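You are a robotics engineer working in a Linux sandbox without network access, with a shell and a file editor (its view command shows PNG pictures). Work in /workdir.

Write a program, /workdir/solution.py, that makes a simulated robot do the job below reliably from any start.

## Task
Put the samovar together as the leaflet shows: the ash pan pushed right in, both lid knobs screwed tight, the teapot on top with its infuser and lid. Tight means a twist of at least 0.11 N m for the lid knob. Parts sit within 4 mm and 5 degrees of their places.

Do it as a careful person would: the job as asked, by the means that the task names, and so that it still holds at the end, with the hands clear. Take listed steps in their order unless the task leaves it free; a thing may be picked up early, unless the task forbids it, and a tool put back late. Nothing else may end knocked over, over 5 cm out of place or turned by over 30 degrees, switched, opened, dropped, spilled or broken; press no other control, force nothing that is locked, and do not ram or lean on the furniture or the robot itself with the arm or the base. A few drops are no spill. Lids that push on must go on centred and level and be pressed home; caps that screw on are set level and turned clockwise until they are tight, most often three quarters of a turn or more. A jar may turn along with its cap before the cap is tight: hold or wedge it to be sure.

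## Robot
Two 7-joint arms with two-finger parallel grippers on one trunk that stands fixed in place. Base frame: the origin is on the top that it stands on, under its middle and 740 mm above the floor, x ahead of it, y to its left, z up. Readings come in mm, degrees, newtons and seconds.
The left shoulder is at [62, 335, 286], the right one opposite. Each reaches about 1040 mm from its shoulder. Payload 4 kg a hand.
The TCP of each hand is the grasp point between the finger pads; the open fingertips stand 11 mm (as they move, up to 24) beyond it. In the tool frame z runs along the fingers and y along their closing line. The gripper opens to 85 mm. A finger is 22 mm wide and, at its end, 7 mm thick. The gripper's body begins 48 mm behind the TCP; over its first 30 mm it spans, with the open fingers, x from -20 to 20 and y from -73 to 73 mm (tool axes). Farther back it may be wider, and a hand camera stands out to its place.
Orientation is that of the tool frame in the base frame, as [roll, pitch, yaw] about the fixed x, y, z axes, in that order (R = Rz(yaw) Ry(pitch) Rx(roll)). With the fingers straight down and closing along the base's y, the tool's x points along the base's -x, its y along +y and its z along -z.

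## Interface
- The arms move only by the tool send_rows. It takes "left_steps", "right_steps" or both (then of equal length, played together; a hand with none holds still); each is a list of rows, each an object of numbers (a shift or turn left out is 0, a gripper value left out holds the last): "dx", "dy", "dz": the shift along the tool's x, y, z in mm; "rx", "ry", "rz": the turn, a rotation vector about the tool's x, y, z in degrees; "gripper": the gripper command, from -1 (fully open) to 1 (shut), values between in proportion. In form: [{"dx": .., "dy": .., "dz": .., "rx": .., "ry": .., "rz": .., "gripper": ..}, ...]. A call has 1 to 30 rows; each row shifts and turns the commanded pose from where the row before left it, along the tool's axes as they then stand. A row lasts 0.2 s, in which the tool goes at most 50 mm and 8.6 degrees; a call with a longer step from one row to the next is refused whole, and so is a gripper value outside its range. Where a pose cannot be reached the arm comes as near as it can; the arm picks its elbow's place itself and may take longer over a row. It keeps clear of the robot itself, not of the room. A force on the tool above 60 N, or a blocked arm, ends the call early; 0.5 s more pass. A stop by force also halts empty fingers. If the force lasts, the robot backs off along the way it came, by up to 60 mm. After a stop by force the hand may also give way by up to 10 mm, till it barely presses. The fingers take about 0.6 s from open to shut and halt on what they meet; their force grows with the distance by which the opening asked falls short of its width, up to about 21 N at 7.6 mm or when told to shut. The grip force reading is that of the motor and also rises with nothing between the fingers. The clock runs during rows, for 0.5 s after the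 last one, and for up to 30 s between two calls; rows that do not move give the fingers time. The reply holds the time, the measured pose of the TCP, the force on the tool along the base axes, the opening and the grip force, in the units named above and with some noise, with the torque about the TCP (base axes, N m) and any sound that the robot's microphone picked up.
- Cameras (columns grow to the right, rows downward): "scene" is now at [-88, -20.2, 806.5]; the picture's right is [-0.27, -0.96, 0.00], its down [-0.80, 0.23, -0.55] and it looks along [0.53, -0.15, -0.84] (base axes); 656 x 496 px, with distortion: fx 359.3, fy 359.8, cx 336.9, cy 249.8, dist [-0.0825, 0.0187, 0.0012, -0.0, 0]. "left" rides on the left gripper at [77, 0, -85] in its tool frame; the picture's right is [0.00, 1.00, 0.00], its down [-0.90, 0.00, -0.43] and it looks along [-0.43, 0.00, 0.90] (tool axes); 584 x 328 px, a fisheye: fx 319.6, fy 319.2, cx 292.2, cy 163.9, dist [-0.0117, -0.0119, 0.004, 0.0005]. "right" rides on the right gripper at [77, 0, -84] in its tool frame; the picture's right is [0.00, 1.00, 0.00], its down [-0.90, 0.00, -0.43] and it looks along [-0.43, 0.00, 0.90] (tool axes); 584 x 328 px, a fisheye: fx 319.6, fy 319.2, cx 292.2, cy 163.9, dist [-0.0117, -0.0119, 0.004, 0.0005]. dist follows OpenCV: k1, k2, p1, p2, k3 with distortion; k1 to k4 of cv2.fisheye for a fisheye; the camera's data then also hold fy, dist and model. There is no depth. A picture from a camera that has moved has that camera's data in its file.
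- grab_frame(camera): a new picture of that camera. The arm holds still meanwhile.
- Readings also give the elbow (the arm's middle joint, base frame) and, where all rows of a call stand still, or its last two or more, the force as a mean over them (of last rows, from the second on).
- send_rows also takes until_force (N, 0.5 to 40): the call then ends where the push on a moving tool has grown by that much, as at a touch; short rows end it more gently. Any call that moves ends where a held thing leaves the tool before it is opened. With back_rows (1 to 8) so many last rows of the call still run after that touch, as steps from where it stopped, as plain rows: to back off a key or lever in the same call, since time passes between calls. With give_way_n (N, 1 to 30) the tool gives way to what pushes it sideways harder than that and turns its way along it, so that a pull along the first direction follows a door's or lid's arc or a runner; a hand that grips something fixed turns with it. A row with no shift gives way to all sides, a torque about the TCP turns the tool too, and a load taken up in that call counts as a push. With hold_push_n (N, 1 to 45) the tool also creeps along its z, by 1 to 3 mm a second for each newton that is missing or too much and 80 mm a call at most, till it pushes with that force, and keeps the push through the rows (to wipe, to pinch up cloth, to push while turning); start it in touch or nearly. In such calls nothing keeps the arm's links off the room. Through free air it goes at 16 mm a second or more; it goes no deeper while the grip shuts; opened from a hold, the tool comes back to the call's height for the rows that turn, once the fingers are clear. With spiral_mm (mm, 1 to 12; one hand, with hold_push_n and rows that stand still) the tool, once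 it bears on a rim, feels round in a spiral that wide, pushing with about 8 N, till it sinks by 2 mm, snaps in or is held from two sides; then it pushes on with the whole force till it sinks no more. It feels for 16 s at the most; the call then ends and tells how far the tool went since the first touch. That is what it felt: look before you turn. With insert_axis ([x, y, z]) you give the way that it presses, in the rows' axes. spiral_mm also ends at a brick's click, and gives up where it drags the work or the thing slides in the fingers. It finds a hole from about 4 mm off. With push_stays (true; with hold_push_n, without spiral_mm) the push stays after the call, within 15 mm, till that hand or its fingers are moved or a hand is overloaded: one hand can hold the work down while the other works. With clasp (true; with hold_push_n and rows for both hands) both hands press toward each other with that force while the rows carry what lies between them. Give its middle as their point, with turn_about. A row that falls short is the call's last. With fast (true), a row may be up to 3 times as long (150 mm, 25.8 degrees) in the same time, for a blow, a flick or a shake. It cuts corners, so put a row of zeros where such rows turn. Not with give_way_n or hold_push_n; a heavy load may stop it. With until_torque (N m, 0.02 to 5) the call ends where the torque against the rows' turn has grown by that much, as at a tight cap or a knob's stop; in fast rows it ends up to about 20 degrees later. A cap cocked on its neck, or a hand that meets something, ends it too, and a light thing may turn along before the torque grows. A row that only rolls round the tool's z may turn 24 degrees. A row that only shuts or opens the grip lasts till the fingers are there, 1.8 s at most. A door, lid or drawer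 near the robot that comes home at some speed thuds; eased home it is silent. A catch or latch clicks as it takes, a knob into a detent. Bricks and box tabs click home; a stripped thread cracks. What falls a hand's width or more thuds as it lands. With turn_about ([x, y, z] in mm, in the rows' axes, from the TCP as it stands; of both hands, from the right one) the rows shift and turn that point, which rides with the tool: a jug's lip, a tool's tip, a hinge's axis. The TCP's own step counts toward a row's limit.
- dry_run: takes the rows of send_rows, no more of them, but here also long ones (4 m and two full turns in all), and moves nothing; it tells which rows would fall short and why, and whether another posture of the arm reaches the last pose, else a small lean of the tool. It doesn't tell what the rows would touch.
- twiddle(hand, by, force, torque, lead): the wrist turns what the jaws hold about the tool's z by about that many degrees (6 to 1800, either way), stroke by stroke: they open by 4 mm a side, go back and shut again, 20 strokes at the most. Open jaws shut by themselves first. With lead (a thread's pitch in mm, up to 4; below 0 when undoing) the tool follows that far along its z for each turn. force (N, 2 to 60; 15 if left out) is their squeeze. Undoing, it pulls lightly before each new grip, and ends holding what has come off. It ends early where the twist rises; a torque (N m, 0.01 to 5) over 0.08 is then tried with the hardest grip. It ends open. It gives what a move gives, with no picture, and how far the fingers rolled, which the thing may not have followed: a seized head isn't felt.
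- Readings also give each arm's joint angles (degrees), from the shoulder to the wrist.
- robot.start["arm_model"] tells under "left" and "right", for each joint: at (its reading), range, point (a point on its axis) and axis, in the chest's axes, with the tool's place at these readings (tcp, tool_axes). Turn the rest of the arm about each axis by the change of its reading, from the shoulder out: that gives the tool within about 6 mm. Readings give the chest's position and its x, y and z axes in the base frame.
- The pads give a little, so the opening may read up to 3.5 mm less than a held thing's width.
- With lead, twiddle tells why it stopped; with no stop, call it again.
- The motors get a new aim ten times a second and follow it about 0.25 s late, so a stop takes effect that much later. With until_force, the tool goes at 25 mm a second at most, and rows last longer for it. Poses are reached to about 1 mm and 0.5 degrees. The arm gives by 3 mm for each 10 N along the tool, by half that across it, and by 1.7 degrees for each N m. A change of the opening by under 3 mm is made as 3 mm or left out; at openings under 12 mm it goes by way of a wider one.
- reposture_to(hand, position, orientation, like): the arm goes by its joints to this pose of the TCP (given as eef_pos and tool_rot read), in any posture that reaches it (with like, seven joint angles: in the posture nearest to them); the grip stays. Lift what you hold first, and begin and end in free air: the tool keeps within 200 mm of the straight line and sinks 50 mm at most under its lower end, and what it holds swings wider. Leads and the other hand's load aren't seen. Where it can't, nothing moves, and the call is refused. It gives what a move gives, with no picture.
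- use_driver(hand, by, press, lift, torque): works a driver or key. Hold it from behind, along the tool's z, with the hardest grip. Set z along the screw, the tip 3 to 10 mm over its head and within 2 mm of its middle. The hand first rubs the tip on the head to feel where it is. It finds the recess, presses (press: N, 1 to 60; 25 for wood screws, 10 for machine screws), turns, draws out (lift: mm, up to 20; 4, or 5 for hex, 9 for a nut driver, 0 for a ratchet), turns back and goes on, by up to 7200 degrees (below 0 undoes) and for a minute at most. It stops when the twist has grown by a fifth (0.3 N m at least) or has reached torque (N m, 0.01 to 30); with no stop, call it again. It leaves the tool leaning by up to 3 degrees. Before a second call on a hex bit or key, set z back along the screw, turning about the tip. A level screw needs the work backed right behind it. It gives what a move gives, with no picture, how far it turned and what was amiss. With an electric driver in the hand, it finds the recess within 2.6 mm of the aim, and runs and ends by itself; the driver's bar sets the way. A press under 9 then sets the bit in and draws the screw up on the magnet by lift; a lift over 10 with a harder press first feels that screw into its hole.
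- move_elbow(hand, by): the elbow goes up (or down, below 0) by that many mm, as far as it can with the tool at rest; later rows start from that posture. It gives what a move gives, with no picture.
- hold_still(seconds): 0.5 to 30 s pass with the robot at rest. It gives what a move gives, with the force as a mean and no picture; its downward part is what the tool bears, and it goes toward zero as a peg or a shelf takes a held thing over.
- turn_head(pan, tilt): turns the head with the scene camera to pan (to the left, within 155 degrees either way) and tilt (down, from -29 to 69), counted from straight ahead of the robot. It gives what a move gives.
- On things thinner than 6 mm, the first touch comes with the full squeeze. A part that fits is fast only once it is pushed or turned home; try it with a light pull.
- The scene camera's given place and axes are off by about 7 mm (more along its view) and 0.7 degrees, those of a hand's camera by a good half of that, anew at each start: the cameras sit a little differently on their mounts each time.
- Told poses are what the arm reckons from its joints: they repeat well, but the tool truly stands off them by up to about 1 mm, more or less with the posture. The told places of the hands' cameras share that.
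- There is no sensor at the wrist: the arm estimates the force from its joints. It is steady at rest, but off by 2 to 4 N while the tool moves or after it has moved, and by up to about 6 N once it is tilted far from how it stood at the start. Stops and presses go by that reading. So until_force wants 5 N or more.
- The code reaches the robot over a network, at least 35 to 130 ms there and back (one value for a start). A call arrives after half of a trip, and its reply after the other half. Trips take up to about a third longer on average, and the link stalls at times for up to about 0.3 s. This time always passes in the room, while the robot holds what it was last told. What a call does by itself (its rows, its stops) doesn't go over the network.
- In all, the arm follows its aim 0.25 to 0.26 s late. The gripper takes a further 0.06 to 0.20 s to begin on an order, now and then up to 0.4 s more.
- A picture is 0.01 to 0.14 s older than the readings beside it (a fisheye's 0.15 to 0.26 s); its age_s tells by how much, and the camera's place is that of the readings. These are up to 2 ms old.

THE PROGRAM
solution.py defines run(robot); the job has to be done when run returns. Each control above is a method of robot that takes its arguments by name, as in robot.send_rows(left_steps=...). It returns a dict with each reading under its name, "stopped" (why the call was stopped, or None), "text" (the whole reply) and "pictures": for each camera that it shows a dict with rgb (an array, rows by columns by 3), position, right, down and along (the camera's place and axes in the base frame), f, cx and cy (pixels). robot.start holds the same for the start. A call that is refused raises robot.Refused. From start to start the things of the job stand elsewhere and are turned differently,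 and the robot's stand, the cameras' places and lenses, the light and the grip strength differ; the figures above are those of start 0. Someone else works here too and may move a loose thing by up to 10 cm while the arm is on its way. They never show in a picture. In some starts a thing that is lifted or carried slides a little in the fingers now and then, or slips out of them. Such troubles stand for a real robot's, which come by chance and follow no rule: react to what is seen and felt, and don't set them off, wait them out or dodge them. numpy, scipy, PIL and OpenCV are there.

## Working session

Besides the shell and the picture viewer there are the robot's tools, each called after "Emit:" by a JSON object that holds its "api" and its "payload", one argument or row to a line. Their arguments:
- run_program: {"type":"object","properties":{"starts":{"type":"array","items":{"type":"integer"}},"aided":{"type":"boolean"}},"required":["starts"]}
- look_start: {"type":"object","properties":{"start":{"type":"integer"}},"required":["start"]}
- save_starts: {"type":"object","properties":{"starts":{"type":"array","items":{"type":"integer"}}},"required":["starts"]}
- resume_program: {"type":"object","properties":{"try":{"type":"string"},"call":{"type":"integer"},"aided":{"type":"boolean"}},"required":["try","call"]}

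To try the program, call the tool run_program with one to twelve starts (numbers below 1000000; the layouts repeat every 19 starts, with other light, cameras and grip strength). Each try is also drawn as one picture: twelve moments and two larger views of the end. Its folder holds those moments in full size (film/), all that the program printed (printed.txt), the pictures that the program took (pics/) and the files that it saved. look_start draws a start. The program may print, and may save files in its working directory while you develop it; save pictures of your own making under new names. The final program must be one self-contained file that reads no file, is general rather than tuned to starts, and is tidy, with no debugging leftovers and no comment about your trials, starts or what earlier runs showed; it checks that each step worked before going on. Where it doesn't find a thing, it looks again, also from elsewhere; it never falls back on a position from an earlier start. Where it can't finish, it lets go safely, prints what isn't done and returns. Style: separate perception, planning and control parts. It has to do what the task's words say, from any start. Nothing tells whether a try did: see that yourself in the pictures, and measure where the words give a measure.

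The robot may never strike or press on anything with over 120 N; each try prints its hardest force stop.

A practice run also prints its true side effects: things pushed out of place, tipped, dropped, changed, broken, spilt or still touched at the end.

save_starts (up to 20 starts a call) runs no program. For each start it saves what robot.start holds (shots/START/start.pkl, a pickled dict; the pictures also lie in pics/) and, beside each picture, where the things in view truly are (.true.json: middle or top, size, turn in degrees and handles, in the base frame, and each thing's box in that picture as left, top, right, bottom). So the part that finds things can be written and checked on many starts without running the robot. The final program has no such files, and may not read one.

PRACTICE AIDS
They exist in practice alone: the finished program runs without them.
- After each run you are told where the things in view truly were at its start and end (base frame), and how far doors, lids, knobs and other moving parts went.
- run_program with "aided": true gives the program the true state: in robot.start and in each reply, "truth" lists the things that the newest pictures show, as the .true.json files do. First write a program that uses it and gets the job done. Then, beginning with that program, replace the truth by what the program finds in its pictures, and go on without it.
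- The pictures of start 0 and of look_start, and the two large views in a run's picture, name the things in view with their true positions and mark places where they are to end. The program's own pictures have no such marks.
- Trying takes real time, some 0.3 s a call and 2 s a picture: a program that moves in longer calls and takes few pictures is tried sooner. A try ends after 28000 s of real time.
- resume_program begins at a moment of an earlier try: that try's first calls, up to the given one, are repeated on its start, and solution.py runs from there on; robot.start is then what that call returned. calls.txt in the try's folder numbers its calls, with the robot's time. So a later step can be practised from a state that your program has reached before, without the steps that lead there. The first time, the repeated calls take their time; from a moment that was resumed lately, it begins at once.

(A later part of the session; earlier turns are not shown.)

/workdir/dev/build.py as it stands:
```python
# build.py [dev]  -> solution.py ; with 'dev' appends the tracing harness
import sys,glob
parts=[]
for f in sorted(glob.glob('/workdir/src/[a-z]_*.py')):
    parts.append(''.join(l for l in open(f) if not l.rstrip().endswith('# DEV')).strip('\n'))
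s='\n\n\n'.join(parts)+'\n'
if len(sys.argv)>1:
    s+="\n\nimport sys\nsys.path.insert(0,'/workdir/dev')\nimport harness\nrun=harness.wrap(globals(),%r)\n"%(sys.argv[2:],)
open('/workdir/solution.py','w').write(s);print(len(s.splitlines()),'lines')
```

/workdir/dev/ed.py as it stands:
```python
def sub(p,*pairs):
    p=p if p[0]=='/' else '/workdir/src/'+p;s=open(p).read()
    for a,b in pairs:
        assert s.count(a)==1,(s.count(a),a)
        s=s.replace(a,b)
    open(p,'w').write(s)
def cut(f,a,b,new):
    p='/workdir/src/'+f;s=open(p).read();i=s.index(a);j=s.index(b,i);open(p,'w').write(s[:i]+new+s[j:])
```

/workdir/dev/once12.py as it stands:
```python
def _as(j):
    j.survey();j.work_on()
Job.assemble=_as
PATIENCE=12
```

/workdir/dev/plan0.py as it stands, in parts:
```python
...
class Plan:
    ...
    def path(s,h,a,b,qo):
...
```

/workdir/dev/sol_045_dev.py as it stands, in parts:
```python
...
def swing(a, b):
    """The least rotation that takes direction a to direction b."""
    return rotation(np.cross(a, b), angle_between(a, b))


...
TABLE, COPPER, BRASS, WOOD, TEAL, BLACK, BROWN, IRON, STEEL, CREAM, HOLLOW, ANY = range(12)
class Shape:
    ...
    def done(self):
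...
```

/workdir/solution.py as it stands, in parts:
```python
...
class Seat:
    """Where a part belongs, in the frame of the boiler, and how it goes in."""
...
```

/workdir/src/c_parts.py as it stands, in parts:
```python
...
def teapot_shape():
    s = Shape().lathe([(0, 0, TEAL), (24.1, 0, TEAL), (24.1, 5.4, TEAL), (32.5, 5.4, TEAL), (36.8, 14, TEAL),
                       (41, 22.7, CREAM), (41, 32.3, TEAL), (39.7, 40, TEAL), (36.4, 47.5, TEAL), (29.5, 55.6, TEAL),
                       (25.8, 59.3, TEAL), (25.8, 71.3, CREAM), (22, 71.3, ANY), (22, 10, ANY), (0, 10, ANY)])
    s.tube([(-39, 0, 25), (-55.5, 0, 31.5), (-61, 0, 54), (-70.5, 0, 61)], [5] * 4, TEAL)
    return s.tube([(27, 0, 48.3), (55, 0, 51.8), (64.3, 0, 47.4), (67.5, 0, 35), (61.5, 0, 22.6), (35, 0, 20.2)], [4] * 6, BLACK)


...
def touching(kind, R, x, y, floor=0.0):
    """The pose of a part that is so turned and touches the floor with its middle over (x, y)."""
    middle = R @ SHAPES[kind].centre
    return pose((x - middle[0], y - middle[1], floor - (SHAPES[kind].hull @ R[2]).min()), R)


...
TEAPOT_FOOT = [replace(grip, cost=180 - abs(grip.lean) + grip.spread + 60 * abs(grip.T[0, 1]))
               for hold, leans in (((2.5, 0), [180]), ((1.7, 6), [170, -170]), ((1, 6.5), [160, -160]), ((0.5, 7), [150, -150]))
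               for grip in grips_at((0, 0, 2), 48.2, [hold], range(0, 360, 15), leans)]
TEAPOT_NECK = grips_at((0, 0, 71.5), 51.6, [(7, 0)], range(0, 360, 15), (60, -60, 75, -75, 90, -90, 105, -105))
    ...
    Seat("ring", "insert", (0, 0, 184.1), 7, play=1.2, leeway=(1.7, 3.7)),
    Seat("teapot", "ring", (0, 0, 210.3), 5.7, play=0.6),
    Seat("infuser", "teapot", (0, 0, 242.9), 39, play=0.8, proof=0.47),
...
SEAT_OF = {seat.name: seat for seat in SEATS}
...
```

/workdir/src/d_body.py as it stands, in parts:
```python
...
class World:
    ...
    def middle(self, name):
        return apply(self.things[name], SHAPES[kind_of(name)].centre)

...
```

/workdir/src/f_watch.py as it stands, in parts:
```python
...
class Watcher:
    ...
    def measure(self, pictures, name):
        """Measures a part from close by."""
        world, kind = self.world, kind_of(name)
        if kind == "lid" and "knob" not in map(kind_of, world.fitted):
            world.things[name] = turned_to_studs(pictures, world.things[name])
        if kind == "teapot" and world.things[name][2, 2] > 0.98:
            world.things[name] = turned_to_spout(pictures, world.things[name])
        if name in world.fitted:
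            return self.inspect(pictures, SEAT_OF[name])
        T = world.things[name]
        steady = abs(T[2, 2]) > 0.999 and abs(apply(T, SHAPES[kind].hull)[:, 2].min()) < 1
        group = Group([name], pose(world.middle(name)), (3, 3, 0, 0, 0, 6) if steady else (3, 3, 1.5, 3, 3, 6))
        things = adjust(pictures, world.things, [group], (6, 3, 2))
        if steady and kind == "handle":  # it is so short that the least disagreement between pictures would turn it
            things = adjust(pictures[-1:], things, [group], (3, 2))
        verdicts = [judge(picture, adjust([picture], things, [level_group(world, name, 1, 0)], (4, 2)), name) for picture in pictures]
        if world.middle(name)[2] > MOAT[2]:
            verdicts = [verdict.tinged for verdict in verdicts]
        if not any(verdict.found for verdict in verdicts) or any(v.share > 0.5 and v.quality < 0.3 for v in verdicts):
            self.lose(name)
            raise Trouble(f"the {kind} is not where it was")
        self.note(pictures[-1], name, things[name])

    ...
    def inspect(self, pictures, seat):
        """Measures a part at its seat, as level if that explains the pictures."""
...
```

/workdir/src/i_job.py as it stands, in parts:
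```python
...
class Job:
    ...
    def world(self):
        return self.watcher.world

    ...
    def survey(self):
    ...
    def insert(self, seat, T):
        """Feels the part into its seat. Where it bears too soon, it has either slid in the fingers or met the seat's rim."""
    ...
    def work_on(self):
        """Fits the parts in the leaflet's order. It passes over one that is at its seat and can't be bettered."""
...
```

View /tmp/m.png

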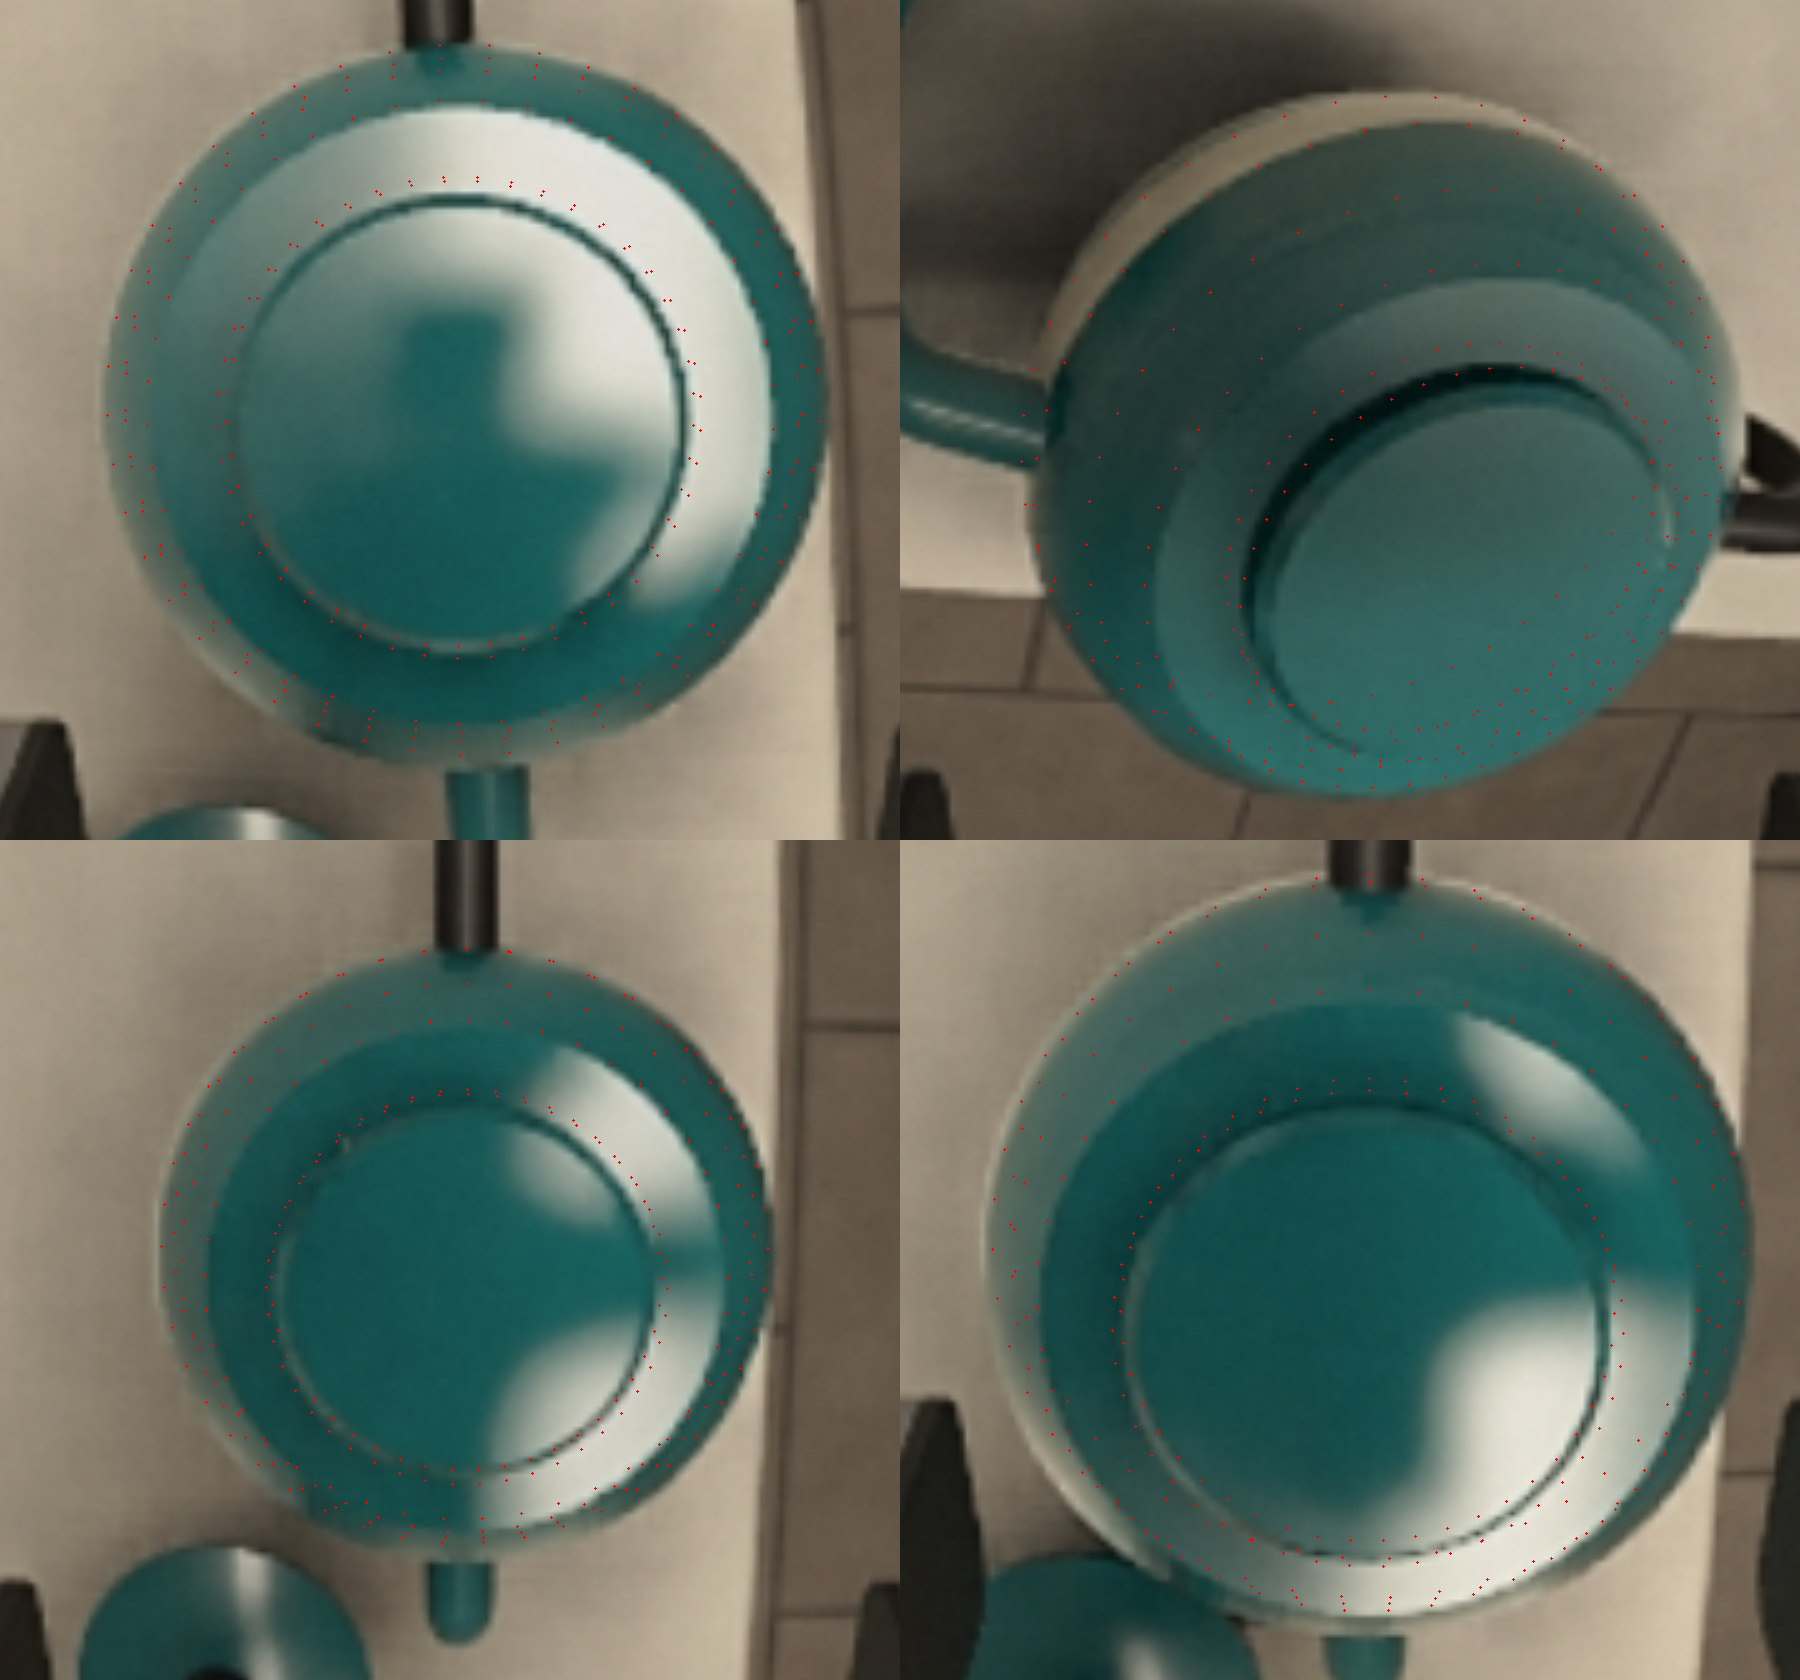

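```bash
cd /workdir; cat > /tmp/e.py <<'E'
import sys;sys.path.insert(0,'/workdir/dev')
from ed import *
sub('c_parts.py',
("""(24.1, 0, TEAL), (24.1, 5.4, TEAL), (32.5, 5.4, TEAL)""","""(22, 0, TEAL), (23, 2, TEAL), (23, 5.4, TEAL), (32.5, 5.4, TEAL)"""),
("""((1.7, 6), [170, -170]), ((1, 6.5), [160, -160]), ((0.5, 7), [150, -150])""","""((1.8, 6.5), [170, -170]), ((1.5, 7.5), [160, -160]), ((1.4, 8), [150, -150])"""),
("""(0, 0, 2), 48.2,""","""(0, 0, 2), 46,"""),
("""5.7, play=0.6)""","""5.7, play=1.0)"""))
sub('f_watch.py',
("""        if name in world.fitted:
            return self.inspect(pictures, SEAT_OF[name])
        T = world.things[name]
""","""        if name in world.fitted:
            return self.inspect(pictures, SEAT_OF[name])
        T = world.things[name]
        if kind == "teapot" and T[2, 2] < -0.99:
            T = world.things[name] = touching(kind, swing(T[:3, 2], -Z) @ T[:3, :3], *world.middle(name)[:2])
"""))
E
python3 /tmp/e.py; cat > dev/untilpot.py <<'E'
_adv=Job.advance
def _a2(j,seat):
    if seat.name=='infuser': j.done|={'infuser','potlid'};return
    _adv(j,seat)
Job.advance=_a2
E
python3 dev/build.py dev "restore('/workdir/runs/055_start2038/state388.pkl')" /workdir/dev/once12.py /workdir/dev/untilpot.py
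```

```text
3013 lines
```

Emit:
{"api": "resume_program", "payload": {
  "try": "055_start2038",
  "call": 388,
  "aided": true
}}

```text
start 2038: the program ran to its end; ended at 1103 s after 156 calls; force stops 0; side effects: none; picture: runs/057_start2038/film.png
truly, at the start (base frame, mm): samovar boiler middle [369.0, 15.0, 90.0], turned -73.0 degrees; ash pan middle [427.0, -182.0, 14.0], turned -46.0 degrees; tap handle middle [444.0, -320.0, 24.0], turned 16.0 degrees; charcoal insert middle [233.0, -137.0, 51.0], turned -169.0 degrees; boiler lid middle [49.0, -173.0, 16.0], turned 10.0 degrees; teapot ring middle [596.0, -266.0, 16.0], turned 149.0 degrees; enamel teapot middle [837.0, -145.0, 36.0], turned -44.0 degrees; tea infuser middle [699.0, -94.0, 26.0], turned 2.0 degrees; teapot lid middle [700.0, -279.0, 16.0], turned -56.0 degrees; lid knob middle [224.0, -368.0, 11.0], turned 173.0 degrees; lid knob middle [282.0, -374.0, 11.0], turned -150.0 degrees; samovar leaflet middle [601.0, 294.0, 133.0], turned 1.0 degrees; small parts block middle [213.0, -309.0, 15.0], turned 4.0 degrees
truly, at the end (base frame, mm): samovar boiler middle [382.0, 51.0, 90.0], turned -73.0 degrees; ash pan middle [336.0, -7.0, 29.0], turned -73.0 degrees; tap handle middle [361.0, 124.0, 90.0], turned 107.0 degrees; charcoal insert middle [395.0, 10.0, 141.0], turned -137.0 degrees; boiler lid middle [395.0, 11.0, 170.0], turned 106.0 degrees; teapot ring middle [394.0, 11.0, 200.0], turned -165.0 degrees; enamel teapot middle [395.0, 10.0, 246.0], turned -73.0 degrees; tea infuser middle [699.0, -94.0, 26.0], turned 2.0 degrees; teapot lid middle [700.0, -279.0, 16.0], turned -56.0 degrees; lid knob middle [380.0, 64.0, 192.0], turned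 -94.0 degrees; lid knob middle [410.0, -41.0, 192.0], turned -20.0 degrees; samovar leaflet middle [601.0, 294.0, 133.0], turned 1.0 degrees
24 the teapot is not where it was
30 there is no way to bring the teapot to its seat
66 (right hand): the held thing left the tool; the comm
75 there is no way to bring the teapot to its seat
98 the teapot is not where it was
104 there is no way to bring the teapot to its seat
156 The samovar is assembled.
156 END real 331 s
```

```bash
cd /workdir; W=170 dev/log 057_start2038 0 130 | grep -v "STATE\|LOOK\|send.*op [0-9.]* $"; cat > dev/undoring.py <<'E'
def _as(j):
    j.survey();j.done.discard('ring');j.work_on()
Job.assemble=_as
PATIENCE=6
E
python3 dev/build.py dev "restore('/workdir/runs/055_start2044/state378.pkl')" /workdir/dev/undoring.py /workdir/dev/untilpot.py
```

```text
[1 t839] TAKE teapot right table [521. -241.] lean -170 w 46 cost 89 [1. 53. -0. 50. -3. 66. 15.] [-16. 48. 0. 87. -44. 79. -137.]
[7 t849] measure teapot [775.7 -297.9 35.7] 1.00/0.71/0.81 1.00/0.73/0.75 
[17 t868] in fingers teapot [0.12 0.7 -0.65 0.16 0. -0.92] 0.84/0.55/0.94 op 46.0 <teapot [1.5 1.1 0.2] yaw 0.2 tilt 130.0/130>
[19 t872] send right at [521. -241.6 77.4] err [-0. -0. 5.9] F [-0.3 0.8 -0.9] op 46.0 STOP
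[24 t876] Trouble: the teapot is not where it was
[25 t876] review scene changed ['teapot 21'] missing []
[30 t888] Trouble: there is no way to bring the teapot to its seat
[31 t888] TAKE teapot right table [527. -209.] lean 60 w 51.6 cost 48 [41. 67. 11. 46. 17. 101. 60.] [-3. 43. 0. 83. -30. 75. 120.]
[38 t908] measure teapot [524.7 -217.3 39.3] 1.00/0.80/0.96 0.92/0.76/0.95 <teapot [0.7 1.7 1.3] yaw 0.0 tilt 99.8/100>
[45 t919] in fingers teapot [-0.92 0.2 1.44 0.06 -0. -0.1] 0.65/0.78/0.89 op 50.4 <teapot [1.2 0.3 2.1] yaw -0.0 tilt 28.0/28>
[47 t923] send right at [527.5 -208.9 86.8] err [0.5 0.1 7.9] F [0.3 -0.4 -1.7] op 50.4 STOP
[52 t926] measure teapot [529.2 -231. 35.7] 0.91/0.72/0.97 0.96/0.80/0.97 <teapot [1.2 -0. -0.3] yaw -0.3 tilt 0.0/0>
[53 t926] TAKE teapot right seat lean 0 w 51.6 cost 11 [12. 31. 0. 93. -0. 55. -15.] [45. 23. 0. 74. -0. 83. 61.]
[60 t939] measure teapot [529.8 -230.5 35.7] 1.00/0.84/0.99 1.00/0.78/0.97 <teapot [1.8 0.5 -0.3] yaw -0.1 tilt 0.0/0>
[66 t948] repo right at [533.4 -159.3 252.5] err [1.9 -9. -11.] F [-1.5 0.5 -1.7] op 0.0 thud stopped (right hand): the held thing left the tool; the commanded pose (arra
[66 t948] Trouble: stopped (right hand): the held thing left the tool; the commanded pose is now the measured one
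[67 t948] review scene changed [] missing ['teapot']
[69 t953] review right changed [] missing ['teapot']
[71 t956] review right changed ['teapot 145'] missing []
[75 t965] Trouble: there is no way to bring the teapot to its seat
[76 t965] TAKE teapot right table [544. -235.] lean 180 w 46 cost 76 [14. 53. -0. 49. 0. 78. 23.] [-21. 59. -23. 66. -20. 88. 40.]
[83 t989] measure teapot [685.9 -174.6 35.7] 1.00/0.70/0.93 1.00/0.70/0.95 <teapot [1.9 1.4 -0.3] yaw -0.2 tilt 180.0/180>
[91 t999] in fingers teapot [0. 0.26 -0.93 -0. 0. 0.15] 0.89/0.72/0.94 op 46.0 <teapot [1.1 2.3 -0.6] yaw -0.1 tilt 129.9/130>
[93 t1003] send right at [544.5 -235.6 76.5] err [0.3 -0.2 6.] F [-1. -1.3 -0.4] op 46.0 STOP
[98 t1006] Trouble: the teapot is not where it was
[99 t1006] review scene changed ['teapot 21'] missing []
[104 t1018] Trouble: there is no way to bring the teapot to its seat
[105 t1018] TAKE teapot right table [529. -214.] lean 90 w 51.6 cost 75 [26. 33. 0. 99. 15. 47. 84.] [-26. 66. -33. 66. -20. 90. 127.]
[113 t1041] measure teapot [532.9 -216.1 39.6] 0.98/0.77/0.97 0.81/0.64/0.97 <teapot [0.9 1.9 1.6] yaw -0.3 tilt 99.6/100>
[121 t1052] in fingers teapot [-1.77 0.29 0.94 0.27 -0. -0.15] 0.45/0.73/0.95 op 52.0 <teapot [1.4 0.3 1.5] yaw 0.2 tilt 28.0/28>
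[123 t1056] send right at [529.2 -213.4 80.9] err [0.2 0.4 5.2] F [-1.4 0.9 -2.5] op 52.0 STOP
[128 t1059] measure teapot [540.6 -234. 35.7] 0.59/0.62/0.97 0.92/0.71/0.96 <teapot [1.6 0. -0.3] yaw -13.6 tilt 0.0/0>
[129 t1059] TAKE teapot right seat lean 0 w 51.6 cost 12 [11. 33. 0. 91. -0. 56. 36.] [45. 23. 0. 74. -0. 83. 91.]
3013 lines
```

Emit:
{"api": "resume_program", "payload": {
  "try": "055_start2044",
  "call": 378,
  "aided": true
}}

```text
start 2044: the program ran to its end; ended at 898 s after 46 calls; force stops 0; side effects: none; picture: runs/058_start2044/film.png
truly, at the start (base frame, mm): samovar boiler middle [421.0, 38.0, 90.0], turned 139.0 degrees; ash pan middle [504.0, 187.0, 14.0], turned 28.0 degrees; tap handle middle [335.0, -107.0, 24.0], turned 172.0 degrees; charcoal insert middle [172.0, 135.0, 51.0], turned 79.0 degrees; boiler lid middle [106.0, -140.0, 16.0], turned 112.0 degrees; teapot ring middle [258.0, 170.0, 16.0], turned -177.0 degrees; enamel teapot middle [598.0, 431.0, 36.0], turned 139.0 degrees; tea infuser middle [647.0, 277.0, 26.0], turned 170.0 degrees; teapot lid middle [816.0, 236.0, 16.0], turned -3.0 degrees; lid knob middle [347.0, -255.0, 27.0], turned -54.0 degrees; lid knob middle [475.0, -145.0, 11.0], turned -115.0 degrees; small parts block middle [356.0, -215.0, 15.0], turned 57.0 degrees; samovar leaflet middle [274.0, 537.0, 133.0], turned 26.0 degrees
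truly, at the end (base frame, mm): samovar boiler middle [416.0, 31.0, 90.0], turned 139.0 degrees; tap handle middle [474.0, -20.0, 90.0], turned 139.0 degrees; boiler lid middle [385.0, 59.0, 170.0], turned 138.0 degrees; teapot ring middle [384.0, 59.0, 200.0], turned 172.0 degrees; enamel teapot middle [384.0, 59.0, 246.0], turned 139.0 degrees; tea infuser middle [647.0, 277.0, 26.0], turned 170.0 degrees; teapot lid middle [816.0, 236.0, 16.0], turned -3.0 degrees; lid knob middle [344.0, 96.0, 192.0], turned -73.0 degrees; lid knob middle [426.0, 23.0, 192.0], turned -59.0 degrees; samovar leaflet middle [274.0, 537.0, 133.0], turned 26.0 degrees
46 The samovar is assembled.
46 END real 87 s
```

```bash
cd /workdir; W=190 dev/log 058_start2044 0 20
python3 dev/build.py; cp solution.py dev/sol_059.py; grep -n "DEV\|print(\|open(\|import " solution.py; python3 -m pyflakes solution.py 2>&1 | head; awk 'length>135' solution.py | wc -l; sed -n 1,40p solution.py
```

```text
[0 t834] STATE ring
[0 t834] LOOK AT [383.27 59.8 194.09]
[4 t843] samovar moved [-1.55 -0.45 0.45] 0.72/0.85/0.87 <boiler [0.3 -0.3 -0.] yaw 0.1 tilt 0.0/0> <lid est-true [0.6 -0.6 0.] yaw 0.5 tilt 0.0/0>
[4 t843] inspect ring None off [-1.41 -1.57 -0. 0. 0. -0.] 1.00/0.75/0.61 0.96/0.73/0.76 <ring [0.6 0.4 0.] yaw - tilt 0.0/0>
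[9 t848] send right at [386.2 58.4 239.8] err [-0.4 -0. -0.6] F [-1.7 -0.2 0.1] op 72.0 
[10 t848] inspect ring None off [-1.76 -1.79 -0. -0. -0. 0.] 0.95/0.71/0.75 0.94/0.68/0.71 <ring [1. 0.4 0.] yaw - tilt 0.0/0>
[12 t850] send right at [387.1 58.6 211.9] err [0.1 0.2 -0.5] F [-0.6 1. 0.4] op 72.0 
[14 t853] send right at [385.2 58.3 212.8] err [0.3 0.2 0.4] F [-0.6 0.2 0.7] op 58.0 
[19 t856] samovar moved [0.32 0.34 -0.04] 0.72/0.73/0.86 <boiler [-0.2 -0.4 -0.] yaw 0.0 tilt 0.0/0> <lid est-true [0.7 -0.7 0.] yaw 0.6 tilt 0.0/0>
[19 t856] inspect ring None off [-1.08 -0.14 -0. 0. -0. 0.] 0.96/0.70/0.70 0.97/0.66/0.75 <ring [-0. -0.5 0.] yaw - tilt 0.0/0>
[19 t856] STATE teapot
[20 t856] TAKE teapot left seat lean 0 w 51.6 cost 15 [-11. 40. 0. 77. -0. 63. 97.] [40. 16. 0. 85. -0. 79. 46.]
3007 lines
6:import copy
7:import itertools
8:import re
9:from collections import Counter, defaultdict
10:from dataclasses import astuple, dataclass, field, replace
12:import cv2
13:import numpy as np
14:from numpy.linalg import inv as inverse
15:from scipy import ndimage
16:from scipy.sparse.csgraph import dijkstra
17:from scipy.spatial.distance import cdist
18:from scipy.spatial.transform import Rotation
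811:    def open(self):
2369:        print(f"Trouble: {trouble}")
2440:    def travel_open(self, q, hand, opening):
2602:        self.travel_open(plan.pick.q, hand, grip.spread)
2750:        self.travel_open(stance.q, hand, RIM[0].spread)
3007:    print("Not done: " + ", ".join(job.undone) if job.undone else "The samovar is assembled.")
python3.13: No module named pyflakes
7
"""Assembles the samovar as its leaflet shows.

Lengths are in mm, angles in degrees and poses are 4 x 4 matrices in the base frame.
The file has five parts: geometry, models, perception, planning and control; the job comes last.
"""
import copy
import itertools
import re
from collections import Counter, defaultdict
from dataclasses import astuple, dataclass, field, replace

import cv2
import numpy as np
from numpy.linalg import inv as inverse
from scipy import ndimage
from scipy.sparse.csgraph import dijkstra
from scipy.spatial.distance import cdist
from scipy.spatial.transform import Rotation

# ======================================================================================
# Geometry
# ======================================================================================

X, Y, Z = np.eye(3)
HANDS = ("left", "right")


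class Trouble(Exception):
    """A step did not go as planned."""


def first(items):
    return items[0]


def unit(v):
    v = np.asarray(v, float)
    return v / (np.linalg.norm(v, axis=-1, keepdims=True) + 1e-12)
```

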